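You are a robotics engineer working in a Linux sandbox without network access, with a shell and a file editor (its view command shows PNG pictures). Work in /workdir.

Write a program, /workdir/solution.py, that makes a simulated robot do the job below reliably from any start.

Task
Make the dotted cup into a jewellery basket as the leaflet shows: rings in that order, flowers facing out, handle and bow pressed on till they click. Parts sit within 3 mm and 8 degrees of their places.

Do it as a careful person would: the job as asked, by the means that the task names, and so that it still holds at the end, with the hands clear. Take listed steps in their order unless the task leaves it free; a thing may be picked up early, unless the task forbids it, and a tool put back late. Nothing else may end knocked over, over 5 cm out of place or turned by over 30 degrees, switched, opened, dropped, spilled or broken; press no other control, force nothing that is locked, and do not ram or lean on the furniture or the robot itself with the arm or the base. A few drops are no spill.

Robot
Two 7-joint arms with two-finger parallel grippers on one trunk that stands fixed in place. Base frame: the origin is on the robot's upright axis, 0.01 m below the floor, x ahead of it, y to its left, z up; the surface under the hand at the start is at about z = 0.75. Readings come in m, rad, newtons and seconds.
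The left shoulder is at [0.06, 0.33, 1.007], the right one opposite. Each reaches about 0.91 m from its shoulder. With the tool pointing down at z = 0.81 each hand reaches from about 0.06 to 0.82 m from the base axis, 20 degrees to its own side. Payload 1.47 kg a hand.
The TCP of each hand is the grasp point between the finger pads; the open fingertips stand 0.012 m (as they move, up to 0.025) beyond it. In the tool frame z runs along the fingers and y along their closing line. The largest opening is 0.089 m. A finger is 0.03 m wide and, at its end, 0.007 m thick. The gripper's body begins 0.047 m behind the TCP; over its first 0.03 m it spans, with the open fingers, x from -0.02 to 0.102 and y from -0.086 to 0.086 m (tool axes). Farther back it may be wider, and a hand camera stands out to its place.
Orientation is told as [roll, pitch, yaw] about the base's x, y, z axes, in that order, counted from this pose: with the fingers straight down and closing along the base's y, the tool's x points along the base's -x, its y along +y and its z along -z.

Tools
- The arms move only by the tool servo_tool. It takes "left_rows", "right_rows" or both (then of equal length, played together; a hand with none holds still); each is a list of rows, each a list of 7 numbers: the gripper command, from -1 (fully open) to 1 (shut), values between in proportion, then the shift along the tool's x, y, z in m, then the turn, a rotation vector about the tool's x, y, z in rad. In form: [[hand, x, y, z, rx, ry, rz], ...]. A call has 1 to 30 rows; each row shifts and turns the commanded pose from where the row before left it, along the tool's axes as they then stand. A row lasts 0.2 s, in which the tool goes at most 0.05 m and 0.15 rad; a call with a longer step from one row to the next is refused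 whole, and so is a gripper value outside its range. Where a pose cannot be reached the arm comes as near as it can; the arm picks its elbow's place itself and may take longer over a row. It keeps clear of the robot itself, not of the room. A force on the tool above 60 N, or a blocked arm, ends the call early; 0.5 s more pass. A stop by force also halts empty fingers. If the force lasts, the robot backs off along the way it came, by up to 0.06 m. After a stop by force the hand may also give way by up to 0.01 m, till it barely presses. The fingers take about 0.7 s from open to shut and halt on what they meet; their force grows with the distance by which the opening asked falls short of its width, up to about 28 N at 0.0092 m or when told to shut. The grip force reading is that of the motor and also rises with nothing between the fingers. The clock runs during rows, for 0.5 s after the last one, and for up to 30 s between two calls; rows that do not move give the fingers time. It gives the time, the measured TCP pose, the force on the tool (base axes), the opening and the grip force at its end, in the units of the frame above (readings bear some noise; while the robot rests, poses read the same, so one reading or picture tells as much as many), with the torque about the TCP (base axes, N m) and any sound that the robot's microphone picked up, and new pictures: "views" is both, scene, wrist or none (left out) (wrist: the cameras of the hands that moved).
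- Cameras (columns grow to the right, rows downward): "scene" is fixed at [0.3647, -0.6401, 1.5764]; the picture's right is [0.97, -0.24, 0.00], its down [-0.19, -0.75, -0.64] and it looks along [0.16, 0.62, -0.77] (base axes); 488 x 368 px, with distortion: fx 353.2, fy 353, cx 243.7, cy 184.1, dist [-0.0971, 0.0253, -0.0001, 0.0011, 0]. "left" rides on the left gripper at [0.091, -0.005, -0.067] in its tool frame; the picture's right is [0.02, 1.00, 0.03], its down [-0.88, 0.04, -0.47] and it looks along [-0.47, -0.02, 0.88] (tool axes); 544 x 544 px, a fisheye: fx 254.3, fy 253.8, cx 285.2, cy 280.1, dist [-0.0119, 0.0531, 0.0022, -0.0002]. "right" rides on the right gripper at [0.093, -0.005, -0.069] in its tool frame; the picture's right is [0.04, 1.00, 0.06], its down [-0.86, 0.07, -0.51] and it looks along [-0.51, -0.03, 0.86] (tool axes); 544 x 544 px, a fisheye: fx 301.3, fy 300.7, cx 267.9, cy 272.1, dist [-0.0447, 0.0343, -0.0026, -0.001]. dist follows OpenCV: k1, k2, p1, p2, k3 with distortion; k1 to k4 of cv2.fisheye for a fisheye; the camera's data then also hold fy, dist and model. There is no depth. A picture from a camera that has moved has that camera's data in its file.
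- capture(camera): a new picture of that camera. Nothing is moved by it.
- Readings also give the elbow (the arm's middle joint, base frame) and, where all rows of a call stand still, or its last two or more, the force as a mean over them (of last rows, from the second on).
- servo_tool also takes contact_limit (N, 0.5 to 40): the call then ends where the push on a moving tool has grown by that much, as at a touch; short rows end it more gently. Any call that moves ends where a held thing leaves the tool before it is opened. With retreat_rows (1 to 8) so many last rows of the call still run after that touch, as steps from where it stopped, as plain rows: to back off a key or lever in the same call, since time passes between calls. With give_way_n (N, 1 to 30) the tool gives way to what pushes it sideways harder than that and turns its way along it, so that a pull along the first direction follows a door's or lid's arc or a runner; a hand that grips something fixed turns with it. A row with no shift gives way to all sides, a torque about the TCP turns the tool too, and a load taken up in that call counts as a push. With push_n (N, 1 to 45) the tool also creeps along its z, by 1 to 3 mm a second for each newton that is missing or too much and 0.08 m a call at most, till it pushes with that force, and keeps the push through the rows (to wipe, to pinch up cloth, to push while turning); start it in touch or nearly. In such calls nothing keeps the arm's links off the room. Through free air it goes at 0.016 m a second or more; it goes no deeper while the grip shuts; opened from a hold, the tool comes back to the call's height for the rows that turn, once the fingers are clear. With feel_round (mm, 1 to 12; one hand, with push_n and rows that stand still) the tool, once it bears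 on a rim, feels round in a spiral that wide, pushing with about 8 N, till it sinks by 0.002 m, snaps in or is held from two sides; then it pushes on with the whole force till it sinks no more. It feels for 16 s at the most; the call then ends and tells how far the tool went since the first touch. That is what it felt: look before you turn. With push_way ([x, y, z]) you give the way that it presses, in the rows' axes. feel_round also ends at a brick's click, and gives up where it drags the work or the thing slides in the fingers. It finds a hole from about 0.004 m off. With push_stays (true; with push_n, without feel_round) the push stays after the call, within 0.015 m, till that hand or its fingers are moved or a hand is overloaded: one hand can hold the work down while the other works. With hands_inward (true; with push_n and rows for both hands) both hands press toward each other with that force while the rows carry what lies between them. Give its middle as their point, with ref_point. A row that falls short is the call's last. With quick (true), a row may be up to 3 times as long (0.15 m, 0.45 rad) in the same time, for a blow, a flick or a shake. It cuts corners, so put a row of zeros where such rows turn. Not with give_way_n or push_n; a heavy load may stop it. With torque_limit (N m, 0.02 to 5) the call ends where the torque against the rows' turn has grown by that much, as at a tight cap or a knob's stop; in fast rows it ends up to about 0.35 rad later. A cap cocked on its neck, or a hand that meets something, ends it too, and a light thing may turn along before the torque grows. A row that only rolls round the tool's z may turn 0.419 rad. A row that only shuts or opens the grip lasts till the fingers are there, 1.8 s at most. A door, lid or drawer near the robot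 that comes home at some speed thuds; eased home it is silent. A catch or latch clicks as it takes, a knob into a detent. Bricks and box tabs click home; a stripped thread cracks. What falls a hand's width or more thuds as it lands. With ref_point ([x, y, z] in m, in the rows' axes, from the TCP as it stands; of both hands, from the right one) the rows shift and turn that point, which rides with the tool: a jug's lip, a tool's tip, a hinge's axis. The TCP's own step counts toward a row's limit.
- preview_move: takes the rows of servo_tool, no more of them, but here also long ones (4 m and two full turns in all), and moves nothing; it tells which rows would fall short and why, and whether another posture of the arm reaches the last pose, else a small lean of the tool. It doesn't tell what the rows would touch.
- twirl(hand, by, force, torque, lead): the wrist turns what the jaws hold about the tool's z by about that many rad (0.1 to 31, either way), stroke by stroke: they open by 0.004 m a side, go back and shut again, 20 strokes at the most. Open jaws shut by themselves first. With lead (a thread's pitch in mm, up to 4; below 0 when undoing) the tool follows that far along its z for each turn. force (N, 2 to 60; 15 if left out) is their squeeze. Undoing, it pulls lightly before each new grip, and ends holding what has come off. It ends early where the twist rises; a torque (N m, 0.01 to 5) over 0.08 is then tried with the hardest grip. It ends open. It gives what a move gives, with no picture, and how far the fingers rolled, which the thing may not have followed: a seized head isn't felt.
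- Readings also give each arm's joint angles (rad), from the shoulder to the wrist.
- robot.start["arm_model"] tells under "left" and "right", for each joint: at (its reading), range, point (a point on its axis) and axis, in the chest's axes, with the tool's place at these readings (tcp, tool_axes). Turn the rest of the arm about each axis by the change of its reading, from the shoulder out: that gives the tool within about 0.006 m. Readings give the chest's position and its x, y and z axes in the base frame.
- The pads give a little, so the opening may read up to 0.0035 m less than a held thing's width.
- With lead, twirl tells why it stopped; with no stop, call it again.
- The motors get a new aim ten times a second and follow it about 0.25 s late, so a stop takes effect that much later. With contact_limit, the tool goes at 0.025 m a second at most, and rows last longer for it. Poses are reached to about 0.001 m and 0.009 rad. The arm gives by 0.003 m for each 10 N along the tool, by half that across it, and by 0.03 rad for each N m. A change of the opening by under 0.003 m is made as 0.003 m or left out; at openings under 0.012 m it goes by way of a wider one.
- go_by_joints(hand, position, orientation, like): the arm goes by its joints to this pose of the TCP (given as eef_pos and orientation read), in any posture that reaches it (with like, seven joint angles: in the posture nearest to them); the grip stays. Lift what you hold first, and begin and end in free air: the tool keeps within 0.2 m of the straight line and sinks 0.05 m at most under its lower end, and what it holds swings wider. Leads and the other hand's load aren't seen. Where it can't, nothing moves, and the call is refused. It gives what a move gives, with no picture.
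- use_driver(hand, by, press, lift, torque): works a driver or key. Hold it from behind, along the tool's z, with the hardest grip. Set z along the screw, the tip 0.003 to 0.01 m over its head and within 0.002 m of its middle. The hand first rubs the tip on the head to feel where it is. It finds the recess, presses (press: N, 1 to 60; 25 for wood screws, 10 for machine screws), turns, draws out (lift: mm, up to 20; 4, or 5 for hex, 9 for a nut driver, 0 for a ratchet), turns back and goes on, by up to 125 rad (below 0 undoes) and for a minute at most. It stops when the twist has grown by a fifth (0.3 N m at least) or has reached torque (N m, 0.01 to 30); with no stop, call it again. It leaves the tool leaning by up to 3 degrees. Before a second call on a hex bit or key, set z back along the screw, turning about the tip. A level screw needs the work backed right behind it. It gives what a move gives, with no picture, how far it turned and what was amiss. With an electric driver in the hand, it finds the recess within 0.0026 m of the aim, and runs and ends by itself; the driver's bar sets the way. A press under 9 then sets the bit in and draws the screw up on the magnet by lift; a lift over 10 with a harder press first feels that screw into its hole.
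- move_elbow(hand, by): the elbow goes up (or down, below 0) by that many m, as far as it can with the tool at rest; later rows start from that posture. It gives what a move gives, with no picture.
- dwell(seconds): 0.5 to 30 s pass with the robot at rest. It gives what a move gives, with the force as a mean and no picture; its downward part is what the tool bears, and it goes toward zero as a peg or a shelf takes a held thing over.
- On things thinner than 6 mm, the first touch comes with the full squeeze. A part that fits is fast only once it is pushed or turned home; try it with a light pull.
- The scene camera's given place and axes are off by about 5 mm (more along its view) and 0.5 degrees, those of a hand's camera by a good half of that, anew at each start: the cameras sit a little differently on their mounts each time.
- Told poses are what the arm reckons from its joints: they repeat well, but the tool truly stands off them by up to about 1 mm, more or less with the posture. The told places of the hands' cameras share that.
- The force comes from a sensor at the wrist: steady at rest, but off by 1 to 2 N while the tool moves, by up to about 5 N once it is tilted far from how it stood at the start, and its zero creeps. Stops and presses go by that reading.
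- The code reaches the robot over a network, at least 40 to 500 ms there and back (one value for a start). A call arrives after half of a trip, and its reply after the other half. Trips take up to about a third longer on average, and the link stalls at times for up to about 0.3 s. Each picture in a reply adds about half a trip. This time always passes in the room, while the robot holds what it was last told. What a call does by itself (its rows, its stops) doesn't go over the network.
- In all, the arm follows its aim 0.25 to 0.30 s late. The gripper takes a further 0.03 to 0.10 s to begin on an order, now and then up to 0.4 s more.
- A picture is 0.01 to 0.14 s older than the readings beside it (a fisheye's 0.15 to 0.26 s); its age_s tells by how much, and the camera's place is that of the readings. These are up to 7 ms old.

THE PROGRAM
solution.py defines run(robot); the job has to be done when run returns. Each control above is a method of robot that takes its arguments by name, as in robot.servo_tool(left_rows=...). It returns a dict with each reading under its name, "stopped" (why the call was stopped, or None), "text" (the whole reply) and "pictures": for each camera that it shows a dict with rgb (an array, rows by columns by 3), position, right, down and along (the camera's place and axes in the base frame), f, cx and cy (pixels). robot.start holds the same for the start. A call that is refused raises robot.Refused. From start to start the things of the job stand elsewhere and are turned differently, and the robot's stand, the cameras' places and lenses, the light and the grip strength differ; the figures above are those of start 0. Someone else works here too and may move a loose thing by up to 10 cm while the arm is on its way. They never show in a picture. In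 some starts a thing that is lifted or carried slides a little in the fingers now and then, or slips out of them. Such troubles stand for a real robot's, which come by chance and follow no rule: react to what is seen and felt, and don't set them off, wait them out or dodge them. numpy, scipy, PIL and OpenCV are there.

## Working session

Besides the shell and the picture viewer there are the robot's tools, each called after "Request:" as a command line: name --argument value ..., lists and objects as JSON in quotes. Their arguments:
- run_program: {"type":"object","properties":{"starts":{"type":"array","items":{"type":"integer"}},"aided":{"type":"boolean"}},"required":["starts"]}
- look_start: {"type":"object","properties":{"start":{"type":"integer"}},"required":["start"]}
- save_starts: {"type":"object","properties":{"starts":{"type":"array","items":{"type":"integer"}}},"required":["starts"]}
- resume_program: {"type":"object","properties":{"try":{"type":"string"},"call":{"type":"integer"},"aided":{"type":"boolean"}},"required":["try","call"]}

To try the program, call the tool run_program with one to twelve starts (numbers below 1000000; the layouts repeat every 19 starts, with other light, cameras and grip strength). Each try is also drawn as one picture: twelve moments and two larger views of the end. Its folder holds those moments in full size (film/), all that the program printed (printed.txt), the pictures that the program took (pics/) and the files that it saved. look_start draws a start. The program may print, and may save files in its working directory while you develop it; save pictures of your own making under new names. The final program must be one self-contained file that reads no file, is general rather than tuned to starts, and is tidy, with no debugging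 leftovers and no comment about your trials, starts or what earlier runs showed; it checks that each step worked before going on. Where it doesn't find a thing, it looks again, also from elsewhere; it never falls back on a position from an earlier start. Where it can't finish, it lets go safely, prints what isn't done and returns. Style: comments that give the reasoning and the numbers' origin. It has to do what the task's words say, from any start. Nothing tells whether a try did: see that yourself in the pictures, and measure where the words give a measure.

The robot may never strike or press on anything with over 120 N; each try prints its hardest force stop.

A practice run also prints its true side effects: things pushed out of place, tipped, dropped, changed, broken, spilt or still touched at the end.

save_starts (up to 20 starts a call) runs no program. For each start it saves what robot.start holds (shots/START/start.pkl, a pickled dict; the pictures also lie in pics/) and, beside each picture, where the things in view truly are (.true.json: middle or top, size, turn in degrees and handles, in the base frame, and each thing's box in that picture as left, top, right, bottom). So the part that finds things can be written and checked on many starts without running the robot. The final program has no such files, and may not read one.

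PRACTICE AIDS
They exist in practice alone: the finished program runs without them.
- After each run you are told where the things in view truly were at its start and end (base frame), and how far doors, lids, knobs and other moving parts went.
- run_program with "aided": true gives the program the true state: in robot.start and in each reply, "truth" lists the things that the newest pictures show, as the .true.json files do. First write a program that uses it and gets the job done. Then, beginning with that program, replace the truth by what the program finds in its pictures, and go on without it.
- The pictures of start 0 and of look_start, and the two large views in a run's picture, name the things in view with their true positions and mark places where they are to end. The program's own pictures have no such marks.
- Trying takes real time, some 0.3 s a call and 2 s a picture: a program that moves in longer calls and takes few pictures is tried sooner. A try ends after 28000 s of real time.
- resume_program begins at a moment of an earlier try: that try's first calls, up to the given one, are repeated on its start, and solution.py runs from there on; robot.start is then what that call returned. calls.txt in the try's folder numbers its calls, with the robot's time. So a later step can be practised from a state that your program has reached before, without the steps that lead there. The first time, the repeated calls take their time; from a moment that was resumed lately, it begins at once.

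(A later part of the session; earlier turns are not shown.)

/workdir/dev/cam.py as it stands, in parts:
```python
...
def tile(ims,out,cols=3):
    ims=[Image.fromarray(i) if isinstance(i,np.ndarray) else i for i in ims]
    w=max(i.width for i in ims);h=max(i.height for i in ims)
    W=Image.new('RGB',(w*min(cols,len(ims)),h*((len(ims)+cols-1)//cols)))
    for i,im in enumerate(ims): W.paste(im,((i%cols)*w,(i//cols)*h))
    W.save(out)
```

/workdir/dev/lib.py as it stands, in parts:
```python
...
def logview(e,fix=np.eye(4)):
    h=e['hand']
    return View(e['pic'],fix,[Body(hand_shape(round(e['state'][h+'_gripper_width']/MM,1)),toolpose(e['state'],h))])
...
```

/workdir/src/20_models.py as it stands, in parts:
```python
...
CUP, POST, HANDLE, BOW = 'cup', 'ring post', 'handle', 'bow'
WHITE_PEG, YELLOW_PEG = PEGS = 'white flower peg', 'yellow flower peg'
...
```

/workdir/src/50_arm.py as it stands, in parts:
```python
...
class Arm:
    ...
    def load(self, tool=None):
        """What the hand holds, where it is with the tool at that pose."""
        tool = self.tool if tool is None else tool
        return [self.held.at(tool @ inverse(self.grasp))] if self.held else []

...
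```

```bash
cd /workdir && cat src/20_models.py src/30_vision.py
```

```text
# ---------------------------------------------------------------- the things, in mm
# Measured in close-up pictures. The whole kit shares one size factor near 1, which is read off
# the cup. Every part has z up as it sits in the finished basket, and x along the handle.

CUP_HEIGHT, CUP_RADIUS, CUP_FOOT, CUP_WALL, CUP_FLOOR = 50.8, 39.0, 34.2, 1.2, 2.0
SOCKET_AT, SOCKET_RADIUS, SOCKET_BORE = 32.45, 5.15, 3.7
POST_HEIGHT, POST_RADIUS, DISC_HEIGHT, DISC_RADIUS = 48.0, 7.0, 4.0, 26.8
RING_HEIGHT, RING_RADIUS, RING_BORE = 6.0, 11.2, 8.8
PEG_LENGTH, PEG_SLOT = 32.0, 16.2
ROD_RADIUS, HANDLE_HEIGHT = 2.35, 88.1
BOARD_HEIGHT, STUD_HEIGHT = 5.0, 13.0


def cup_shape():
    outside = np.array([[CUP_FOOT, 0], [CUP_RADIUS, CUP_HEIGHT]])
    wall = lathe(*outside, *outside - (CUP_WALL, 0)).reshape(4, 24, 3)
    pieces = [Piece(wall[:, [k - 1, k]].reshape(-1, 3), drawn=False) for k in range(24)]
    pieces.append(Piece(lathe((CUP_FOOT - 0.5, 0), (CUP_FOOT - 0.5, CUP_FLOOR)), drawn=False))
    # The red outside gives the outline, all but the rim, whose top is white.
    outline = Piece(lathe(*outside, count=72), 'red').edges(3 * MM)
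    marks = [outline[outline[:, 0, 2] < (CUP_HEIGHT - 0.1) * MM],
             brim(CUP_RADIUS, CUP_HEIGHT, 'white', False, count=72),
             brim(CUP_RADIUS - CUP_WALL, CUP_HEIGHT, 'white', True, count=72)]
    for at in ((-SOCKET_AT, 0), (SOCKET_AT, 0)):
        pieces.append(Piece(lathe((3.5, 25), (SOCKET_RADIUS, CUP_HEIGHT), at=at, count=8), drawn=False))
        marks += [brim(SOCKET_RADIUS, CUP_HEIGHT, 'white', False, at, 16),
                  brim(SOCKET_BORE, CUP_HEIGHT, 'white', True, at, 16)]
    return Shape(pieces, marks, 3 * MM)


def post_shape():
    disc = lathe((DISC_RADIUS, 0), (DISC_RADIUS, DISC_HEIGHT), count=48)
    stem = lathe((POST_RADIUS, DISC_HEIGHT), (POST_RADIUS, 40), (3.5, POST_HEIGHT))
    return Shape([Piece(disc, 'blue'), Piece(stem, 'wood')], gap=2 * MM)


def ring_shape():
    band = lathe((RING_RADIUS, 0), (RING_RADIUS, RING_HEIGHT), count=32)
    return Shape([Piece(band)], [brim(RING_BORE, RING_HEIGHT, '', True, count=32)], 2.3 * MM)


def slab(discs, back, front, bevel=0.0, count=12):
    """Corners of a plate in the x-z plane that spans the discs (x, z, radius)."""
    layers = [lathe((r - bevel, back), (r, back + bevel), (r, front - bevel), (r - bevel, front),
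                    at=(x, z), count=count) for x, z, r in discs]
    return np.vstack(layers)[:, [0, 2, 1]]


def prongs(half_width, gap, mouth, outside, lead, length, colour):
    """The two sides of a slot that opens downward; gap, mouth and outside are half widths."""
    one = np.vstack([box(half_width, (gap, outside), (lead, length)),
                     box(half_width, (mouth, outside), (0, lead))])
    return [Piece(one * (1, side, 1), colour) for side in (-1, 1)]


def peg_shape(colour):
    """The origin is in the mouth of the slot, and the flower faces along y."""
    petals = [slab([(x, z, 4.2)], 3.8, 6.6) for x, z, _ in circle(6.9, 0, (0, 14.2), 6)]
    return Shape([Piece(box(3.85, 3.7, (PEG_SLOT, PEG_LENGTH)), 'wood'),
                  *prongs(4.05, 1.4, 3.2, 3.8, 3, PEG_SLOT, 'wood'),
                  *[Piece(petal, colour) for petal in petals],
                  Piece(slab([(0, 14.2, 3.3)], 3.8, 7.6), drawn=False)], gap=1.4 * MM)


def handle_shape():
    """The origin lies between the tips of the legs; the middle two lengths are the white band."""
    half = np.array([(SOCKET_AT, 0, 1), (SOCKET_AT, 0, 29), (33.3, 0, 34), (34.7, 0, 40),
                     (35.8, 0, 46), (35.9, 0, 52), (34.5, 0, 60), (31.7, 0, 67.5), (27.9, 0, 74.6),
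                     (22.5, 0, 80.8), (15.5, 0, 85.2), (7.7, 0, 87.3), (0, 0, HANDLE_HEIGHT)])
    line = np.vstack([half, half[-2::-1] * (-1, 1, 1)])
    ways = unit(np.diff(line, axis=0))
    ways = np.vstack([ways[:1], ways[1:] + ways[:-1], ways[-1:]])
    hoops = [carry(frame(way, Y, at), circle(ROD_RADIUS, 0, count=12)) for at, way in zip(line, ways)]
    return Shape([Piece(np.vstack(pair), 'white' if np.vstack(pair)[:, 2].mean() > 87 else 'red')
                  for pair in zip(hoops, hoops[1:])], gap=2.5 * MM)


def bow_shape():
    """The origin is in the mouth of the clip."""
    wing = slab([(18.4, 18.5, 4.5), (18.4, 10.5, 4.5), (2, 14.5, 1.9)], -4.05, 4.05, 1, 16)
    knot = slab([(x, z, 2) for x in (-3, 3) for z in (10, 16.3)], -5.2, 5.2, 1.2, 16)
    return Shape([Piece(corners, 'white') for corners in (wing, wing * (-1, 1, 1), knot)]
                 + prongs(5.05, 2.85, 4.15, 5.55, 4.3, 8, 'white'), gap=1.4 * MM)


def wooden(*boxes):
    return Shape([Piece(corners, 'wood') for corners in boxes], gap=2 * MM)


def fingertip(opening):
    """How far the fingertips stand beyond the TCP; the fingers swing on links of 55 mm."""
    return np.sqrt((55 * MM) ** 2 - (opening / 2 - 8.94 * MM) ** 2) - 30.04 * MM


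def rounded(half, y, z, radius):
    """A plate across x and z whose two far corners are rounded."""
    arc = [(half - radius + radius * np.cos(a), z[1] - radius + radius * np.sin(a))
           for a in np.linspace(0, np.pi / 2, 4)] + [(half, z[0])]
    return np.array([(side * u, level, v) for u, v in arc for side in (-1, 1) for level in y])


@functools.lru_cache(None)
def hand_shape(opening_mm):
    """The gripper in its tool frame. Only pads, plates and bosses are exact enough to be drawn."""
    finger = [(rounded(14.6, (0, 1.5), (-38.2, -0.8), 2.7), True),
              (rounded(16.7, (1.5, 6.45), (-39, 0), 4.5), True),
              (rounded(9, (6.45, 13.1), (-41, -9.7), 4), True),
              (np.vstack([box(17.5, (4, 17), (-53, -39.5)), box(14, (20, 32), (-68, -55))]), False),
              (box(14, (20, 63 - 0.24 * opening_mm), (-85, -55)), False)]
    place = (0, 0.503 * opening_mm, fingertip(opening_mm * MM) / MM)
    pieces = [Piece((corners + place) * (1, side, 1), 'black', drawn)
              for corners, drawn in finger for side in (-1, 1)]
    housing = np.vstack([box(25, 50, (-48, -47)), box(38, 53, (-150, -110))])
    plug, camera = box((-55, 0), 18, (-127, -88)), box((74, 112), 19, (-106, -80))
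    return Shape(pieces + [Piece(c, drawn=False) for c in (housing, plug, camera)], gap=3 * MM)


CUP, POST, HANDLE, BOW = 'cup', 'ring post', 'handle', 'bow'
WHITE_PEG, YELLOW_PEG = PEGS = 'white flower peg', 'yellow flower peg'
RINGS = 'gold ring', 'silver ring', 'red stone ring', 'blue stone ring'
SHAPES = {CUP: cup_shape(), POST: post_shape(), HANDLE: handle_shape(), BOW: bow_shape(),
          WHITE_PEG: peg_shape('white'), YELLOW_PEG: peg_shape('yellow'),
          **dict.fromkeys(RINGS, ring_shape()),
          # What stands on the two boards to hold the parts.
          'block': wooden(box(42, 8, (0, 16))),
          'peg fin': wooden(box(12, 6, (0, 3.6)), box(12, 1, (3.6, 21.7))),
          'bow fin': wooden(box(12, 2.2, (0, 15.7))),
          'stud': wooden(lathe((RING_RADIUS, -8), (RING_RADIUS, 0)), lathe((6, 0), (6, 5)))}


# ---------------------------------------------------------------- pictures

class View:
    """A picture of a hand camera (a fisheye), with the camera's pose and the picture's edges."""

    def __init__(self, picture, fix=np.eye(4), screens=()):
        told = frame(picture['along'], picture['right'], picture['position'])
        self.pose, self.screens = told @ fix, list(screens)
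        self.focal = np.array([picture['f'], picture['fy']])
        self.centre = np.array([picture['cx'], picture['cy']])
        self.lens = np.r_[np.asarray(picture['dist'])[::-1], 1]
        self.raw = np.ascontiguousarray(picture['rgb'], np.uint8)
        self.rgb = cv2.GaussianBlur(self.raw.astype(np.float32), (0, 0), 0.6)

    @property
    def eye(self):
        return self.pose[:3, 3]

    def slopes(self):
        """The colours' slopes to the right and downward, and the level they are set against."""
        return (cv2.Scharr(self.rgb, cv2.CV_32F, 1, 0) / 32, cv2.Scharr(self.rgb, cv2.CV_32F, 0, 1) / 32,
                cv2.GaussianBlur(self.rgb, (0, 0), 3) + 30)

    def project(self, points):
        q = carry(inverse(self.pose), points)
        across = np.hypot(q[..., 0], q[..., 1]) + 1e-12
        angle = np.minimum(np.arctan2(across, q[..., 2]), 1.5)
        stretch = angle * np.polyval(self.lens, angle ** 2) / across
        return q[..., :2] * stretch[..., None] * self.focal + self.centre

    def rays(self, pixels):
        flat = (np.asarray(pixels, float) - self.centre) / self.focal
        angles = np.linspace(0, 1.5, 300)
        angle = np.interp(np.linalg.norm(flat, axis=-1, keepdims=True),
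                          angles * np.polyval(self.lens, angles ** 2), angles)
        return np.concatenate([unit(flat) * np.sin(angle), np.cos(angle)], -1) @ self.pose[:3, :3].T

    def inside(self, pixels, rim=4):
        """Within the frame and within the lens's circle, whose radius is 0.59 of the frame."""
        side = self.raw.shape[0]
        off = np.abs(pixels - side / 2)
        return (off.max(-1) < side / 2 - rim) & (np.linalg.norm(off, axis=-1) < 0.56 * side - rim)

    @staticmethod
    def sample(image, pixels):
        grid = np.asarray(pixels, np.float32)
        out = cv2.remap(image, grid.reshape(len(grid), -1, 2), None, cv2.INTER_LINEAR)
        return out.reshape(grid.shape[:-1] + image.shape[2:])

    def clear(self, points, body, others):
        """Which of the body's points can be seen."""
        seen = self.inside(self.project(points))
        for other in dict.fromkeys([body, *others, *self.screens]):
            margin = -0.15 * MM if other is body else 0.3 * MM
            seen[seen] = ~other.hides(points[seen], self.eye, margin)
        return seen

    def outline(self, body, others=()):
        """The body's visible edges: points, pixels, outward normals, lengths in pixels, tinges."""
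        edges = body.shape.edges
        facing = np.einsum('nkd,nd->nk', edges[:, 2:4], body.inward(self.eye) - edges[:, 0]) > 0
        rim = facing[:, 0] != facing[:, 1]
        keep = np.nonzero(rim | (facing[:, 0] & body.shape.sharp))[0]
        keep = keep[self.clear(body.outward(edges[keep, 0]), body, others)]
        edges, rim = edges[keep], rim[keep]
        points = body.outward(edges[:, 0])
        pixels = self.project(points)
        along = self.project(body.outward(edges[:, 0] + edges[:, 1])) - pixels
        out = self.project(body.outward(edges[:, 0] + edges[:, 4] * 0.1 * MM)) - pixels
        normals = unit(along)[:, ::-1] * (1, -1)
        normals *= np.sign((normals * out).sum(1, keepdims=True))
        # A crease between two faces in view often shows faintly or not at all: it counts half.
        lengths = np.linalg.norm(along, axis=1) * np.where(rim, 1, 0.5)
        return points, pixels, normals, lengths, edges[:, 5] * rim[:, None]

    def nearest_edges(self, pixels, normals, tinges, reach):
        """How far along each normal the likeliest edge of the picture lies, and how clear it is."""
        steps = np.arange(-np.ceil(2 * reach) - 1, np.ceil(2 * reach) + 1.1, 0.5)
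        line = pixels[:, None] + steps[:, None] * normals[:, None]
        level = self.sample(self.slopes[2], pixels)[:, None]
        right, down = (self.sample(slope, line) / level for slope in self.slopes[:2])
        u, v = normals.T[..., None, None]
        across, along = right * u + down * v, right * v - down * u
        slope = np.sqrt(np.maximum((across ** 2).sum(2) - 2 * (along ** 2).sum(2), 0))
        before, at, after = slope[:, :-4], slope[:, 2:-2], slope[:, 4:]
        peak = (at >= slope[:, 1:-3]) & (at > slope[:, 3:-1]) & (at > before) & (at > after)
        wrong_way = (across[:, 2:-2] * tinges[:, None]).sum(2) > 0
        clearness = peak * at ** 2 / (at ** 2 + 0.03 ** 2) * np.where(wrong_way, 0.1, 1)
        best = (clearness * at ** 0.3 * np.exp(-0.5 * (steps[2:-2] / reach) ** 2)).argmax(1)
        before, at, after, clearness = (a[np.arange(len(best)), best]
                                        for a in (before, at, after, clearness))
        bend = np.maximum(2 * at - before - after, 1e-6)
        return steps[best + 2] + np.clip((after - before) / (2 * bend), -0.5, 0.5), clearness


def fit(views, loose, fixed=(), slack=0.3 * MM, mount=None, reaches=(4, 3, 2, 1.5, 1, 1)):
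    """Moves bodies till their edges lie on those of the pictures; gives each one's matched share.

    loose maps each body to the ways in which it may be off (see leeway). Each picture may have
    been taken about slack away from its told place, as the arm stands off its readings. With
    mount, a leeway in the camera's axes, the camera is moved on its bracket as well, and the
    hand's own fingers serve as landmarks.
    """
    bodies = list(loose)
    ways = list(loose.values()) + [leeway(slack, 0)] * len(views)
    ways.append(leeway(0, 0) if mount is None else mount)
    ends = np.cumsum([0] + [way.shape[1] for way in ways])
    # Each way as a map from all the unknowns, which are in units of their expected spread.
    ways = [np.pad(way, ((0, 0), (a, ends[-1] - b))) for way, a, b in zip(ways, ends, ends[1:])]
    body_ways, view_ways, mount_way = dict(zip(bodies, ways)), ways[len(bodies):-1], ways[-1]
    total, shares = np.zeros(ends[-1]), np.zeros(len(bodies) + 1)
    for reach in reaches:
        found = []
        for view, view_way in zip(views, view_ways):
            for number, body in enumerate(bodies + ([] if mount is None else view.screens[:1])):
                points, pixels, normals, length, tinges = view.outline(body, bodies + list(fixed))
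                if not len(points):
                    continue
                moved = view.project(points[:, None] + 1e-5 * np.eye(3)) - pixels[:, None]
                pull = np.einsum('nkd,nd->nk', moved, normals) / 1e-5
                axes, arm = view.pose[:3, :3], points - body.middle
                rows = -pull @ view_way[:3]
                rows -= np.c_[pull @ axes, np.cross(points - view.eye, pull) @ axes] @ mount_way[:6]
                if body in loose:
                    rows += np.c_[pull, np.cross(arm, pull), (arm * pull).sum(1)] @ body_ways[body]
                found.append((rows, *view.nearest_edges(pixels, normals, tinges, reach), length,
                              np.full(len(rows), number)))
        if not found:
            break
        rows, gaps, clearness, lengths, owners = (np.concatenate(a) for a in zip(*found))
        step = np.zeros(len(total))
        for _ in range(4):
            # Each 8 px of edge is taken as one reading good to half a pixel; strays fade out.
            trust = clearness * lengths / 2 * (reach / (reach ** 2 + (gaps - rows @ step) ** 2)) ** 2
            step = np.linalg.solve((rows.T * trust) @ rows + np.eye(len(total)),
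                                   rows.T @ (trust * gaps) - total)
        total += step
        for body, way in body_ways.items():
            by, middle = way @ step, body.middle
            body.pose, body.size = turn(by[3:6]) @ body.pose, body.size * (1 + by[6])
            body.pose = shift(middle + by[:3] - body.middle) @ body.pose
        by = mount_way @ step
        for view, way in zip(views, view_ways):
            view.pose = shift(way[:3] @ step) @ view.pose @ shift(by[:3]) @ turn(by[3:6])
        matched = clearness * lengths * np.exp(-0.5 * (gaps - rows @ step) ** 2)
        shares = (np.bincount(owners, matched, len(shares))
                  / (np.bincount(owners, lengths, len(shares)) + 5))
    for view, way in zip(views, view_ways):
        view.off = way[:3] @ total
        view.pose = shift(-view.off) @ view.pose
    return shares


def leeway(place, angle, size=0.0, axes=np.eye(4)):
    """How far a body may be off along and about the given axes, and in size: one column each."""
    ways = np.diag(np.r_[np.broadcast_to(place, 3), np.broadcast_to(angle, 3), size])
    ways[:3], ways[3:6] = axes[:3, :3] @ ways[:3], axes[:3, :3] @ ways[3:6]
    return ways[:, ways.any(0)]
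```

```bash
cd /workdir && cat src/50_arm.py src/60_bench.py dev/build.sh dev/spy.py dev/e6.py dev/lib.py
```

```text
# ---------------------------------------------------------------- the arms

class Setback(Exception):
    """A step went wrong in a way that a fresh look and another go may mend."""


# Link offsets and joint ranges, from the arm model with all joints turned back to zero.
UPPER_ARM, FOREARM, WRIST = np.array([(0.0525, 0, 0.293), (-0.0775, 0, 0.3425), (-0.076, 0, 0.247)])
JOINT_RANGES = np.array([(-3.05, 3.05), (-2.02, 2.06), (-3.05, 3.05), (-0.05, 3.16),
                         (-3.05, 3.05), (-1.66, 3.11), (-3.05, 3.05)])
WIDEST = 0.0888
FINGERS_DOWN = rigid(np.diag([-1.0, 1.0, -1.0]))  # the pose from which orientations are told
FAR_ENOUGH = 0.03


def clearance(a, b):
    """The gap between two bodies, as far as it matters."""
    small, large = sorted((a, b), key=lambda body: body.radius)
    if (np.linalg.norm(a.middle - b.middle) - a.radius - b.radius > FAR_ENOUGH
            or large.distance(small.middle[None])[0] - small.radius > FAR_ENOUGH):
        return FAR_ENOUGH
    gap = large.distance(small.outward(small.shape.cloud)).min()
    return gap if gap > 8 * MM else min(gap, small.distance(large.outward(large.shape.corners)).min())


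class Arm:
    """One arm: its kinematics, its moves among the known things, and its camera."""

    def __init__(self, bench, name):
        self.bench, self.name, self.side = bench, name, 1 if name == 'left' else -1
        self.shoulder = np.array([0.06, 0.33 * self.side, 1.007])
        self.senses = np.array([-self.side, 1] * 4)[:7]
        self.aim, self.command = self.tool, np.clip(1 - 2 * self.opening / WIDEST, -1, 1)
        self.held, self.grasp = None, None  # the held body, and the tool's pose in its frame
        self.fix, self.bracket = np.eye(4), None

    @property
    def other(self):
        return next(arm for arm in self.bench.arms if arm is not self)

    def reading(self, what):
        return np.array(self.bench.readings[f'{self.name}_{what}'], float)

    @property
    def tool(self):
        axes = Rotation.from_euler('xyz', self.reading('orientation')).as_matrix()
        return rigid(axes, self.reading('eef_pos')) @ FINGERS_DOWN

    @property
    def joints(self):
        return self.reading('joint angles')

    @property
    def opening(self):
        return float(self.reading('gripper_width'))

    def hand(self, tool=None, opening=None):
        shape = hand_shape(round((self.opening if opening is None else opening) / MM * 2.5) / 2.5)
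        return Body(shape, self.tool if tool is None else tool)

    def load(self, tool=None):
        """What the hand holds, where it is with the tool at that pose."""
        tool = self.tool if tool is None else tool
        return [self.held.at(tool @ inverse(self.grasp))] if self.held else []

    # -- kinematics

    def forward(self, joints):
        """The tool's pose, and balls (x, y, z, radius) that enclose the arm down to the flange."""
        q = joints * self.senses
        upper = shift(self.shoulder) @ turn(Z * q[0]) @ turn(Y * q[1]) @ turn(Z * q[2])
        fore = upper @ shift(UPPER_ARM) @ turn(Y * q[3])
        wrist = fore @ shift(FOREARM) @ turn(Z * q[4]) @ turn(Y * q[5])
        centres = np.vstack([carry(upper, [UPPER_ARM / 2, UPPER_ARM]),
                             carry(fore, [FOREARM - Z * back for back in (0.26, 0.17, 0.09, 0)]),
                             carry(wrist, [WRIST - Z * back for back in (0.28, 0.23, 0.18)])])
        radii = [0.08, 0.09, 0.07, 0.06, 0.06, 0.075, 0.055, 0.055, 0.05]
        return wrist @ shift(WRIST) @ turn(Z * (q[6] + np.pi)), np.c_[centres, radii]

    def postures(self, tool, spare=0.12):
        """The elbow-up postures with joint 3 at zero that reach this pose, the nearest first.

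        Once joint 7 is chosen, the wrist's place and so joints 1, 2 and 4 follow. The right
        choices are those that leave the axis of joint 6 square to the forearm.
        """
        upper, fore = np.linalg.norm(UPPER_ARM), np.linalg.norm(FOREARM)
        x, y, z, place = tool[:3].T

        def given(q7):
            cos, sin = np.cos(q7)[:, None], np.sin(q7)[:, None]
            x6, y6 = sin * y - cos * x, -sin * x - cos * y
            span = place - WRIST[0] * x6 - WRIST[2] * z - self.shoulder
            length, q1 = np.linalg.norm(span, axis=1), heading(span.T)
            pitch = np.arccos(span[:, 2] / length)
            up, down = (np.arccos(np.clip((a * a + length ** 2 - b * b) / (2 * a * length), -1, 1))
                        for a, b in ((upper, fore), (fore, upper)))
            q2 = pitch - up - np.arctan2(UPPER_ARM[0], UPPER_ARM[2])
            slope = (pitch + down - np.arctan2(FOREARM[0], FOREARM[2]))[:, None]
            out = unit(span * (1, 1, 0))
            x4, z4 = np.cos(slope) * out - np.sin(slope) * Z, np.sin(slope) * out + np.cos(slope) * Z
            y4 = out[:, [1, 0, 2]] * (-1, 1, 0)
            q5 = np.arctan2(-(y6 * x4).sum(1), (y6 * y4).sum(1))
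            q6 = np.arctan2(-(x6 * z4).sum(1), z4 @ z)
            joints = np.c_[q1, q2, 0 * q1, slope[:, 0] - q2, q5, q6, q7] * self.senses
            return (y6 * z4).sum(1), joints, length

        grid = np.linspace(-np.pi, np.pi, 121)
        skew = given(grid)[0]
        k = np.nonzero((skew[:-1] > 0) != (skew[1:] > 0))[0]
        _, joints, length = given(grid[k] + (grid[1] - grid[0]) * skew[k] / (skew[k] - skew[k + 1]))
        good = ((joints > JOINT_RANGES[:, 0] + spare) & (joints < JOINT_RANGES[:, 1] - spare)).all(1)
        good &= (0.24 < length) & (length < upper + fore - 0.05 * spare)  # not folded, not stretched
        return sorted(joints[good], key=self.effort)

    def effort(self, joints):
        return np.abs(joints - self.joints) @ (1, 1, 1, 1, 0.7, 0.7, 0.3)

    def follows(self, joints, tools):
        """Whether the arm passes smoothly from this posture through these nearby poses."""
        for tool in tools:
            near = [q for q in self.postures(tool, 0.06) if np.abs(q - joints).max() < 0.45]
            if not near:
                return False
            joints = near[0]
        return True

    # -- room to move

    def hand_room(self, tool, things, opening=None, loaded=True):
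        movers = [self.hand(tool, opening)] + (self.load(tool) if loaded else [])
        return min([body.bottom - self.bench.table for body in movers]
                   + [clearance(body, thing) for body in movers for thing in things])

    def arm_room(self, joints, things):
        """The links keep 2 cm more from everything than the hand: the arm picks its own elbow."""
        balls = self.forward(joints)[1]
        heights = [balls[:, 2] - self.bench.table, np.hypot(*balls[:, :2].T) - 0.12]  # the trunk
        gaps = heights + [thing.distance(balls[:, :3]) for thing in things if thing.radius > 0.04]
        return (np.array(gaps) - balls[:, 3]).min() - 0.02

    def room_to_other(self, joints):
        other = self.other
        (tool, balls), (_, others) = self.forward(joints), other.forward(other.joints)
        hand, other_hand = self.hand(tool), other.hand()
        between = np.linalg.norm(balls[:, None, :3] - others[:, :3], axis=2)
        links = min((between - balls[:, 3:] - others[:, 3]).min(),
                    (hand.distance(others[:, :3]) - others[:, 3]).min(),
                    (other_hand.distance(balls[:, :3]) - balls[:, 3]).min())
        return min([links - 0.02] + [clearance(a, b) - 0.005 for a in [hand] + self.load(tool)
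                                     for b in [other_hand] + other.load()])

    def room(self, joints):
        things = self.bench.standing()
        return min(self.hand_room(self.forward(joints)[0], things), self.arm_room(joints, things),
                   self.room_to_other(joints))

    def route(self, goal):
        """Postures to pass on the way to this one: as low as will do, so that a slip does no harm."""
        def raised(joints, by):
            tool = self.forward(joints)[0]
            inward = unit((self.shoulder - tool[:3, 3]) * (1, 1, 0))
            near = [q for back in (0, 0.5) for q in self.postures(shift((Z + back * inward) * by) @ tool)
                    if np.abs(q - joints).max() < 0.4 + 4 * by]
            return near[:1]

        @functools.lru_cache(None)
        def free(a, b):
            a, b = np.array(a), np.array(b)
            sweep = np.abs(b - a) @ (0.6, 0.6, 0.4, 0.4, 0.25, 0.25, 0.1)  # m a rad, at the hand
            shares = np.linspace(0, 1, int(sweep / 0.025) + 3)[1:]
            for share in sorted(shares, key=lambda s: s * 7 % 1):
                joints = a + share * (b - a)
                place = self.forward(joints)[0][:3, 3]
                need = min([0.02] + [room - 2 * MM + 0.1 * np.linalg.norm(place - end)
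                                     for room, end in ends])
                if self.room(joints) < need:
                    return False
            return True

        start = self.joints
        ends = [(min(self.room(q), 0.012), self.forward(q)[0][:3, 3]) for q in (start, goal)]
        ways = [[]]
        for by in (0.03, 0.06, 0.1, 0.16, 0.24):
            up, down = raised(start, by), raised(goal, by)
            ways += [up, down, up + down]
        ways += [way[:1] + self.postures(self.home)[:1] + way[1:] for way in ways if len(way) == 2]
        for way in ways:
            stops = [tuple(q) for q in [start, *way, goal]]
            if all(free(a, b) for a, b in zip(stops, stops[1:])):
                return way + [goal]
        return None

    # -- moves

    @property
    def home(self):
        return shift([0.33, 0.36 * self.side, 1.0]) @ turn(Z * -self.side) @ FINGERS_DOWN

    def go_by_joints(self, joints):
        tool = self.forward(joints)[0]
        angles = Rotation.from_matrix((tool @ FINGERS_DOWN)[:3, :3]).as_euler('xyz')
        reply = self.bench.call('go_by_joints', hand=self.name, position=tool[:3, 3].tolist(),
                                orientation=angles.tolist(), like=joints.tolist())
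        self.aim = tool
        if reply['stopped'] or apart(self.tool, tool)[0] > 0.01:
            self.aim = self.tool
            raise Setback(f'the {self.name} arm did not get through')

    def travel(self, goal):
        """Goes to this posture if there is a free way, in legs short enough to keep to it."""
        way = self.route(goal)
        for a, b in zip([self.joints] + (way or []), way or []):
            legs = int(np.ceil((np.abs(b - a) / (0.8, 0.8, 0.8, 0.8, 1, 1, 2.5)).max() + 1e-6))
            for share in np.arange(1, legs + 1) / legs:
                self.go_by_joints(a + share * (b - a))
        return way is not None

    def go(self, tool, then=()):
        """Goes to this pose, in a posture from which the poses in then can follow."""
        postures = [q for q in self.postures(tool) if self.follows(q, then)
                    and self.arm_room(q, self.bench.standing()) > 0]
        if any(self.room_to_other(q) > 0.015 and self.travel(q) for q in postures):
            return
        if postures and tool is not None:
            self.other.park()
        if not any(self.travel(q) for q in postures):
            raise Setback(f'there is no free way for the {self.name} arm')

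    def park(self):
        if apart(self.tool, self.home)[0] > 0.01:
            any(self.travel(q) for q in self.postures(self.home))

    def line(self, goal, step=0.012, **options):
        """Moves straight, by so much a row of 0.2 s. Rows count from the last aim, not the reading."""
        distance, angle = apart(self.aim, goal)
        count = int(np.clip(np.ceil(max(distance / step, angle / 0.06)), 1, 30))
        by, spin = (goal - self.aim)[:3, 3] / count, rotvec(inverse(self.aim) @ goal) / count
        rows = [[self.command, *by @ (self.aim @ turn(spin * k))[:3, :3], *spin] for k in range(count)]
        reply = self.bench.call('servo_tool', **{f'{self.name}_rows': np.array(rows).tolist()}, **options)
        self.aim = self.tool if reply['stopped'] or 'out of reach' in reply['text'] else goal
        return reply

    def rise(self, by):
        return self.line(shift(Z * by) @ self.aim)

    def jaws(self, opening, steps=1):
        last, self.command = self.command, np.clip(1 - 2 * opening / WIDEST, -1, 1)
        rows = np.zeros((steps, 7))
        rows[:, 0] = np.linspace(last, self.command, steps + 1)[1:]
        self.bench.call('servo_tool', **{f'{self.name}_rows': rows.tolist()})

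    # -- the camera

    def view(self):
        """A picture, once the arm has settled: it is up to 0.26 s older than its readings."""
        self.bench.settle()
        picture = self.bench.robot.capture(camera=self.name)['pictures'][self.name]
        view = View(picture, self.fix, [self.hand(), self.other.hand()])
        self.bracket = inverse(self.tool) @ view.pose @ inverse(self.fix)
        return view

    def look_at(self, body, sides, distances):
        """Takes the camera to where it sees the body well, from the first of the sides if it can."""
        things, offers = self.bench.standing(), []
        choices = itertools.product(enumerate(unit(sides)), distances, range(0, 360, 30), (5, 25))
        for (rank, side), distance, roll, above_middle in choices:
            camera = frame(-side, (0.6, 0.8, 0), body.middle + side * distance)
            camera = camera @ turn(Z * roll * DEG) @ turn(-X * above_middle * DEG)
            tool = camera @ inverse(self.bracket @ self.fix)
            if tool[2, 2] < -0.3 and tool[2, 3] > self.bench.table + 0.04:
                offers += [(0.6 * rank + 40 * distance + self.effort(q), q, tool, camera[:3, 3])
                           for q in self.postures(tool)]
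        points = body.outward(body.shape.cloud[::len(body.shape.cloud) // 40 + 1])
        tries = 0
        for _, joints, tool, eye in sorted(offers, key=lambda offer: offer[0]):
            if (tries < 6 and self.hand_room(tool, things) > 0.015 and self.room(joints) > 0.015
                    and self.hand(tool).hides(points, eye, 0).mean() < 0.1):
                tries += 1
                if self.travel(joints):
                    return True
        return False


class Bench:
    """The robot, and what it knows of the things before it."""

    def __init__(self, robot):
        self.robot, self.readings, self.settled = robot, robot.start, True
        self.table, self.size = 0.75, 1.0  # till the cup has been measured
        self.things = {}
        self.arms = self.left, self.right = Arm(self, 'left'), Arm(self, 'right')

    def call(self, control, **arguments):
        try:
            self.readings = getattr(self.robot, control)(**arguments)
        except self.robot.Refused as refusal:
            raise Setback(f'{control} was refused: {refusal}') from None
        self.settled = control == 'dwell'
        return self.readings

    def settle(self):
        if not self.settled:
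            self.call('dwell', seconds=0.5)

    def standing(self, *but):
        return [body for name, body in self.things.items() if name not in but]
#!/bin/bash
cd /workdir; cat src/[0-9]*.py "$@" > solution.py; python3 -m py_compile solution.py && wc -l solution.py


# ======== development only: records what the program saw
import pickle, time, traceback
class Spy:
    def __init__(self, robot):
        self._r = robot; self.start = robot.start; self.Refused = robot.Refused
        self.log = []; self.calls = []; self.truth = {}; self.state = robot.start; self.note(robot.start); self.tag = ''; self.n = 0
    def note(self, rep):
        for t in rep.get('truth') or []:
            if isinstance(t, dict): self.truth[t['name']] = t
    def __getattr__(self, name):
        def call(**kw):
            self.n += 1
            rep = getattr(self._r, name)(**kw); self.note(rep)
            if name == 'capture':
                pic = dict(rep['pictures'][kw['camera']]); pic['rgb'] = cv2.imencode('.png', np.ascontiguousarray(pic['rgb']))[1]
                self.log.append(dict(tag=self.tag, n=self.n, hand=kw['camera'], pic=pic, state={k: v for k, v in self.state.items() if k not in ('pictures', 'truth')}, truth=dict(self.truth), fresh=[t['name'] for t in rep.get('truth') or [] if isinstance(t, dict)]))
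            else:
                self.state = rep; self.calls.append((self.n, self.tag, name, kw, {k: v for k, v in rep.items() if k not in ('pictures', 'truth')}))
            return rep
        return call
    def dump(self, **extra):
        pickle.dump(dict(log=self.log, calls=self.calls, **extra), open('log.pkl', 'wb'))
TRUE = {CUP: 'basket body', POST: 'ring post', HANDLE: 'arched handle', BOW: 'white bow', WHITE_PEG: WHITE_PEG, YELLOW_PEG: YELLOW_PEG,
        'gold ring': 'wide gold ring', 'silver ring': 'wide silver ring', 'red stone ring': 'red stone ring', 'blue stone ring': 'blue stone ring'}
def run(robot):
    spy = Spy(robot); b = Bench(spy)
    try:
        for a in b.arms: a.park()
        for a in b.arms:
            spy.tag = 'home'; a.view()
        def station(a, x, y, z, tilt):
            R = turn(-Y * tilt * DEG) @ turn(Z * np.pi) @ FINGERS_DOWN
            a.go(shift(np.array([x, y * a.side, z]) - (R @ a.bracket)[:3, 3]) @ R)
        for a in b.arms:
            for k, (x, y, z, tilt) in enumerate([(0.52, 0.37, 1.05, 32), (0.66, 0.35, 1.05, 28), (0.66, 0.12, 1.05, 25), (0.5, 0.12, 1.15, 65), (0.52, 0.14, 1.05, 32)]):
                station(a, x, y, z, tilt); spy.tag = 'survey' if tilt < 40 else 'ahead'; v = a.view()
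                if k == 2:
                    p0 = v.pose; vs = [v]; spy.tag = 'fingers'
                    fit(vs, {}, slack=0, mount=leeway(5 * MM, 0), reaches=(14, 12, 10, 8, 6, 4, 3, 2))
                    a.fix = inverse(p0) @ v.pose
                    for w in (0.05, 0.02):
                        a.jaws(w); vs.append(a.view())
                    sc = fit(vs, {}, slack=0, mount=leeway(5 * MM, 0.05 * DEG)); a.fix = inverse(p0) @ v.pose
                    a.jaws(WIDEST)
            a.park()
        T = spy.truth; b.table = T['basket body']['foot_top_z'][0]
        def boxes():
            for n, t in T.items():
                if 'size' not in t: continue
                lo, hi = t.get('foot_top_z', (b.table, b.table + t['size'][2])); sx, sy = np.array(t['size'][:2]) * 500
                if t.get('tilt', 0) > 20: sx = sy = max(t['size']) * 500
                b.things[n] = Body(Shape([Piece(box(sx, sy, (0, (hi - lo) / MM)))], gap=max(sx, 30) / 10 * MM), shift([*t['centre'][:2], lo]) @ turn(Z * t['yaw'] * DEG))
        for n in list(TRUE.values()):
            boxes(); body = b.things[n]; a = b.left if body.middle[1] > 0 else b.right
            back = unit((a.shoulder - body.middle) * (1, 1, 0)); spy.tag = n; t0 = time.process_time()
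            if np.linalg.norm(a.other.tool[:3, 3] - body.middle) < 0.3: a.other.park()
            ok = a.look_at(body, [Z, Z + 0.3 * back], (0.15, 0.19))
            if ok: a.view()
            ok2 = None
            if 'ring' not in n or n == POST:
                ok2 = a.look_at(body, [Z + carry(turn(Z * k * DEG), back) for k in (0, 50, -50, 100, -100)], (0.15, 0.19))
                if ok2: a.view()
            if not ok or ok2 is False: print(n, ok, ok2, round(time.process_time() - t0, 1))
        n = 'jewellery basket leaflet'; body = b.things[n]; spy.tag = 'leaflet'
        for a in b.arms: a.park()
        for a in b.arms:
            f = -body.pose[:3, 1] * np.sign(body.pose[0, 1])
            ok = a.look_at(Body(SHAPES[BOW], shift(body.middle + Z * 0.02)), [f + 0.6 * Z, f + Z], (0.28, 0.32)); a.view(); a.park()
            if not ok: print('leaflet', ok)
    except Exception:
        traceback.print_exc()
    print(spy.state['time'], spy.n, time.process_time())
    spy.dump(fix={a.name: a.fix for a in b.arms})
import glob, sys, json, pickle, time
for _f in sorted(glob.glob('/workdir/src/[0-9]*.py')):
    exec(compile(open(_f).read().replace('    return shares\n', '    fit.last = dict(locals()); return shares\n').replace('        found = []\n', '        found = []; fit.seen = []\n').replace('                found.append((rows,', '                fit.seen.append((body, body.inward(points), pull @ body.pose[:3, :3] * body.size, view)); found.append((rows,'), _f, 'exec'))
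from PIL import Image, ImageDraw
sys.path.insert(0, '/workdir/dev')
from cam import load, tile, plane
np.set_printoptions(precision=4, suppress=True, linewidth=170)
def overlay(view, bodies, others=(), zoom=None, pad=14, label='', px=450, centre=None, draw=True):
    uvs = []
    for b in bodies:
        o = view.outline(b, [x for x in list(bodies) + list(others) if x is not b])
        uvs.append(o[1])
    allp = np.vstack([view.project(b.outward(b.shape.corners)) for b in (centre or bodies)])
    allp = np.clip(allp, 0, 543)
    lo, hi = allp.min(0) - pad, allp.max(0) + pad
    c = (lo + hi) / 2; half = max(hi - lo) / 2
    z = px / (2 * half)
    M = np.array([[z, 0, px / 2 - z * c[0]], [0, z, px / 2 - z * c[1]]])
    im = cv2.warpAffine(view.raw, M, (px, px), flags=cv2.INTER_CUBIC)
    im = Image.fromarray(im); d = ImageDraw.Draw(im)
    if draw:
        for uv, col in zip(uvs, itertools.cycle([(0, 255, 0), (255, 0, 255), (0, 255, 255), (0, 0, 255)])):
            for u, v in uv @ M[:, :2].T + M[:, 2]:
                d.rectangle([round(u), round(v), round(u) + (px > 300), round(v) + (px > 300)], fill=col)
    d.text((3, 3), label, fill=(0, 255, 0))
    return im
R0=np.diag([-1.,1,-1])
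def toolpose(st,h): return rigid(Rotation.from_euler('xyz',st[h+'_orientation']).as_matrix()@R0,st[h+'_eef_pos'])
def logview(e,fix=np.eye(4)):
    h=e['hand']
    return View(e['pic'],fix,[Body(hand_shape(round(e['state'][h+'_gripper_width']/MM,1)),toolpose(e['state'],h))])
def show(T): return '%s mm %s deg'%(np.round(T[:3,3]*1000,2),np.round(rotvec(T)/DEG,2))

from scipy.spatial import cKDTree
def refine(theta, cases, free=None, rounds=5, sigma=1.0, reaches=(2, 1.5, 1)):
    """cases: dict(views, loose, build={body: fn(theta)}, kw). Joint least squares over the model's numbers."""
    keys = list(free or theta); t0 = dict(theta)
    for it in range(rounds):
        H = np.eye(len(keys)) / sigma ** 2; g = np.array([(t0[k] - theta[k]) / sigma ** 2 for k in keys]); sc = []; rms = []
        cache = {}
        def shape(fn, k):
            if (fn, k) not in cache:
                th = dict(theta)
                if k: th[k] += 0.05
                sh = fn(th); e = sh.edges
                cache[fn, k] = sh, cKDTree(np.c_[e[:, 0], e[:, 4] * 0.02])
            return cache[fn, k]
        for c in cases:
            for b, fn in c['build'].items(): b.shape = shape(fn, None)[0]
            sc.append(fit(c['views'], c['loose'], reaches=reaches, **c.get('kw', {})).max())
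            L = fit.last; J = []
            for body, pts, pull, view in fit.seen:
                j = np.zeros((len(pts), len(keys)))
                if body in c['build']:
                    e0 = body.shape.edges; e0 = e0[cKDTree(e0[:, 0]).query(pts)[1]]
                    for i, k in enumerate(keys):
                        sh, tree = shape(c['build'][body], k)
                        e = sh.edges[tree.query(np.c_[e0[:, 0], e0[:, 4] * 0.02])[1]]
                        d = e[:, 0] - e0[:, 0]; t = unit(e[:, 1]); d -= t * (d * t).sum(1, keepdims=True)
                        d[np.linalg.norm(d, axis=1) > 0.25 * MM] = 0
                        j[:, i] = (d * pull).sum(1) / 0.05
                J.append(j)
            J = np.vstack(J); A = L['rows']; w = L['trust']; r = L['gaps'] - A @ L['step']
            K = np.linalg.solve((A.T * w) @ A + np.eye(A.shape[1]), (A.T * w) @ J)
            H += (J.T * w) @ J - ((J.T * w) @ A) @ K; g += J.T @ (w * r); rms.append(np.sqrt((w * r * r).sum() / w.sum()))
        d = np.linalg.solve(H, g)
        for k, x in zip(keys, d): theta[k] += float(np.clip(x, -0.7, 0.7))
    print('share %.3f rms %.3f' % (np.mean(sc), np.mean(rms)), ', '.join('%s=%.2f(%.2f)' % (k, theta[k], s) for k, s in zip(keys, np.sqrt(np.diag(np.linalg.inv(H))))))
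    return theta
def picview(f, fix, w=88.8):
    import os
    pic = load(f); h = 'left' if 'left' in os.path.basename(f) else 'right'
    s = int(f.split('_start')[1].split('/')[0]); st = pickle.load(open(f'/workdir/shots/{s}/start.pkl', 'rb'))
    mount = inverse(toolpose(st, h)) @ View(st['pictures'][h]).pose
    return View(pic, fix, [Body(hand_shape(w), View(pic).pose @ inverse(mount))])
```

View /workdir/start0/pics/000_scene.png

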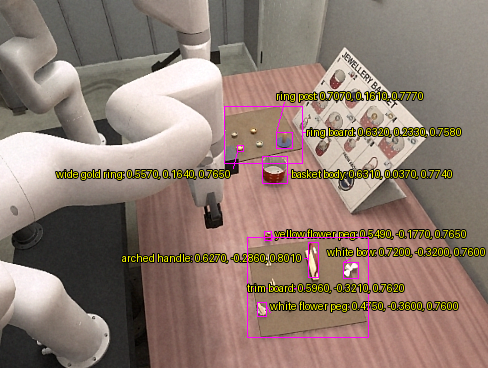

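```bash
cd /workdir && cat dev/cam.py dev/mont.py | head -70; ls runs/011_start10 runs/011_start10/pics | head -70; ls tmp | head -80
```

```text
import numpy as np, cv2, json
from PIL import Image, ImageDraw
def unit(v):
    v=np.asarray(v,float); return v/np.linalg.norm(v)
def load(f):
    f=f.replace('.png','').replace('.json','')
    d=json.load(open(f+'.json')); d['rgb']=np.array(Image.open(f+'.png').convert('RGB'))
    for k in('position','right','down','along','dist'): d[k]=np.array(d[k],float)
    return d
def proj(c,P):
    P=np.asarray(P,float); q=(P-c['position'])@np.array([c['right'],c['down'],c['along']]).T
    x,y,z=q[...,0],q[...,1],q[...,2]; k=c['dist']
    if c['model']=='fisheye':
        r=np.hypot(x,y)+1e-12; t=np.arctan2(r,z); t2=t*t
        s=t*(1+t2*(k[0]+t2*(k[1]+t2*(k[2]+t2*k[3]))))/r
        u,v=x*s,y*s
    else:
        x=x/z;y=y/z;r2=x*x+y*y;s=1+r2*(k[0]+r2*(k[1]+r2*k[4]))
        u=x*s+2*k[2]*x*y+k[3]*(r2+2*x*x); v=y*s+k[2]*(r2+2*y*y)+2*k[3]*x*y
    return np.stack([c['f']*u+c['cx'],c['fy']*v+c['cy']],-1)
def ray(c,uv):
    uv=np.asarray(uv,float); u=(uv[...,0]-c['cx'])/c['f']; v=(uv[...,1]-c['cy'])/c['fy']; k=c['dist']
    d=np.hypot(u,v)+1e-12; t=d.copy()
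    for _ in range(12):
        t2=t*t; t=t-(t*(1+t2*(k[0]+t2*(k[1]+t2*(k[2]+t2*k[3]))))-d)/(1+t2*(3*k[0]+t2*(5*k[1]+t2*(7*k[2]+t2*9*k[3]))))
    q=np.stack([np.sin(t)*u/d,np.sin(t)*v/d,np.cos(t)],-1)
    return q@np.array([c['right'],c['down'],c['along']])
def plane(c,o,ex,ey,half=0.03,px=600,grid=0.005,label='',gain=1):
    s=(np.arange(px)+.5)/px*2*half-half
    P=np.asarray(o)+s[None,:,None]*np.asarray(ex)-s[:,None,None]*np.asarray(ey)
    uv=proj(c,P).astype(np.float32)
    im=cv2.remap(c['rgb'],uv[...,0],uv[...,1],cv2.INTER_CUBIC)
    if gain!=1: im=np.clip(im*float(gain),0,255).astype(np.uint8)
    im=Image.fromarray(im); d=ImageDraw.Draw(im,'RGBA')
    if grid:
        n=int(half/grid)
        for i in range(-n,n+1):
            a=(i*grid+half)/2/half*px
            col=(0,255,255,140 if i==0 else 55)
            d.line([(a,0),(a,px)],fill=col); d.line([(0,a),(px,a)],fill=col)
            d.text((a+1,px-11),f'{i*grid*1000:.0f}',fill=(0,255,0,255)); d.text((1,a-10),f'{-i*grid*1000:.0f}',fill=(0,255,0,255))
    d.text((30,2),label,fill=(0,255,0,255))
    return im
def tile(ims,out,cols=3):
    ims=[Image.fromarray(i) if isinstance(i,np.ndarray) else i for i in ims]
    w=max(i.width for i in ims);h=max(i.height for i in ims)
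    W=Image.new('RGB',(w*min(cols,len(ims)),h*((len(ims)+cols-1)//cols)))
    for i,im in enumerate(ims): W.paste(im,((i%cols)*w,(i//cols)*h))
    W.save(out)
import sys
from PIL import Image, ImageDraw
def mont(files,out,box=None,scale=2,cols=4):
    ims=[]
    for f in files:
        im=Image.open(f).convert('RGB')
        if box: im=im.crop(box)
        im=im.resize((int(im.width*scale),int(im.height*scale)),Image.BICUBIC)
        ImageDraw.Draw(im).text((3,3),'/'.join(f.split('/')[-3:]),fill=(0,255,0))
        ims.append(im)
    w=max(i.width for i in ims);h=max(i.height for i in ims)
    W=Image.new('RGB',(w*min(cols,len(ims)),h*((len(ims)+cols-1)//cols)))
    for i,im in enumerate(ims): W.paste(im,((i%cols)*w,(i//cols)*h))
    W.save(out)
if __name__=='__main__':
    out,box,scale,cols=sys.argv[1:5]
    mont(sys.argv[5:],out,None if box=='-' else tuple(map(int,box.split(','))),float(scale),int(cols))
runs/011_start10:
calls.txt
film
film.png
log.pkl
pics
printed.txt
solution.py

runs/011_start10/pics:
000_left.json
000_left.png
000_right.json
000_right.png
000_scene.json
000_scene.png
009_left.json
009_left.png
010_right.json
010_right.png
015_left.json
015_left.png
019_left.json
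019_left.png
023_left.json
023_left.png
026_left.json
026_left.png
030_left.json
030_left.png
036_left.json
036_left.png
041_left.json
041_left.png
047_right.json
047_right.png
050_right.json
050_right.png
054_right.json
054_right.png
057_right.json
057_right.png
061_right.json
061_right.png
067_right.json
067_right.png
072_right.json
072_right.png
078_left.json
078_left.png
082_left.json
082_left.png
087_left.json
087_left.png
091_left.json
091_left.png
096_right.json
096_right.png
099_right.json
099_right.png
105_right.json
105_right.png
111_right.json
111_right.png
114_right.json
114_right.png
118_right.json
118_right.png
121_right.json
121_right.png
a.png
b.png
fix.pkl
fix2.pkl
fix3.pkl
k.py
l004.png
l016.png
m.py
scene0.png
scene1.png
```

```bash
cd /workdir && cat >> dev/lib.py <<'EOF'

RUNS = {int(d.split('start')[1]): d for d in sorted(glob.glob('/workdir/runs/01[01]_start*'))}
def loadrun(d):
    d = RUNS.get(d, d); L = pickle.load(open(d + '/log.pkl', 'rb'))
    for e in L['log']: e['pic']['rgb'] = cv2.imdecode(e['pic']['rgb'], 1)
    return L
def views_of(L, *tags):
    out = []
    for e in L['log']:
        if e['tag'] in tags:
            v = logview(e, L['fix'][e['hand']]); v.e = e; out.append(v)
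    return out
TRUE = {CUP: 'basket body', POST: 'ring post', HANDLE: 'arched handle', BOW: 'white bow', WHITE_PEG: WHITE_PEG, YELLOW_PEG: YELLOW_PEG,
        'gold ring': 'wide gold ring', 'silver ring': 'wide silver ring', 'red stone ring': 'red stone ring', 'blue stone ring': 'blue stone ring'}
EOF
cat > tmp/a.py <<'EOF'
exec(open('/workdir/dev/lib.py').read())
L=loadrun(10); vs=views_of(L,'survey')
tile([cv2.resize(v.raw,(400,400),interpolation=cv2.INTER_AREA) for v in vs],'tmp/a.png',4)
for n,t in vs[-1].e['truth'].items(): print(t)
EOF
python3 tmp/a.py
```

```text
{'name': 'basket body', 'centre': [0.722, 0.083, 0.763], 'size': [0.079, 0.079, 0.051], 'yaw': -76.0, 'tilt': 0, 'foot_top_z': [0.738, 0.789]}
{'name': 'ring post', 'centre': [0.839, 0.26, 0.767], 'size': [0.054, 0.054, 0.048], 'yaw': 60.0, 'tilt': 0, 'foot_top_z': [0.743, 0.791]}
{'name': 'wide gold ring', 'centre': [0.737, 0.194, 0.754], 'size': [0.023, 0.023, 0.006], 'yaw': 77.0, 'tilt': 0, 'foot_top_z': [0.751, 0.757]}
{'name': 'blue stone ring', 'centre': [0.666, 0.199, 0.754], 'size': [0.023, 0.023, 0.006], 'yaw': -78.0, 'tilt': 0, 'foot_top_z': [0.751, 0.757]}
{'name': 'red stone ring', 'centre': [0.742, 0.264, 0.754], 'size': [0.023, 0.023, 0.006], 'yaw': -44.0, 'tilt': 0, 'foot_top_z': [0.751, 0.757]}
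{'name': 'wide silver ring', 'centre': [0.671, 0.269, 0.754], 'size': [0.023, 0.023, 0.006], 'yaw': -17.0, 'tilt': 0, 'foot_top_z': [0.751, 0.757]}
{'name': 'white flower peg', 'centre': [0.573, -0.278, 0.746], 'size': [0.022, 0.012, 0.032], 'yaw': -32.0, 'tilt': 99, 'foot_top_z': [0.735, 0.757]}
{'name': 'yellow flower peg', 'centre': [0.666, -0.138, 0.748], 'size': [0.022, 0.012, 0.032], 'yaw': 163.0, 'tilt': 90, 'foot_top_z': [0.743, 0.754]}
{'name': 'arched handle', 'centre': [0.748, -0.143, 0.791], 'size': [0.077, 0.005, 0.091], 'yaw': -91.0, 'tilt': 3, 'foot_top_z': [0.746, 0.837]}
{'name': 'white bow', 'centre': [0.738, -0.256, 0.748], 'size': [0.046, 0.011, 0.024], 'yaw': -15.0, 'tilt': 90, 'foot_top_z': [0.743, 0.754]}
{'name': 'ring board', 'centre': [0.752, 0.264, 0.747], 'size': [0.242, 0.262, 0.018], 'yaw': -94.0, 'tilt': 0, 'foot_top_z': [0.738, 0.756]}
{'name': 'trim board', 'centre': [0.714, -0.182, 0.751], 'size': [0.242, 0.262, 0.027], 'yaw': -91.0, 'tilt': 0, 'foot_top_z': [0.738, 0.765]}
{'name': 'jewellery basket leaflet', 'centre': [0.986, -0.054, 0.87], 'size': [0.42, 0.193, 0.265], 'yaw': -90.0, 'tilt': 0, 'foot_top_z': [0.738, 1.003]}
{'name': 'white t-shirt', 'centre': [0.596, -0.728, 0.765], 'corners': [[0.481, -0.677, 0.745], [0.589, -0.828, 0.775], [0.685, -0.809, 0.75], [0.615, -0.618, 0.749]], 'top_z': 0.811, 'own_corners': [[0.659, -0.748, 0.739], [0.632, -0.66, 0.739], [0.603, -0.632, 0.739], [0.638, -0.812, 0.739]], 'lies_open': 0.2, 'neck': [0.497, -0.705, 0.739]}
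```

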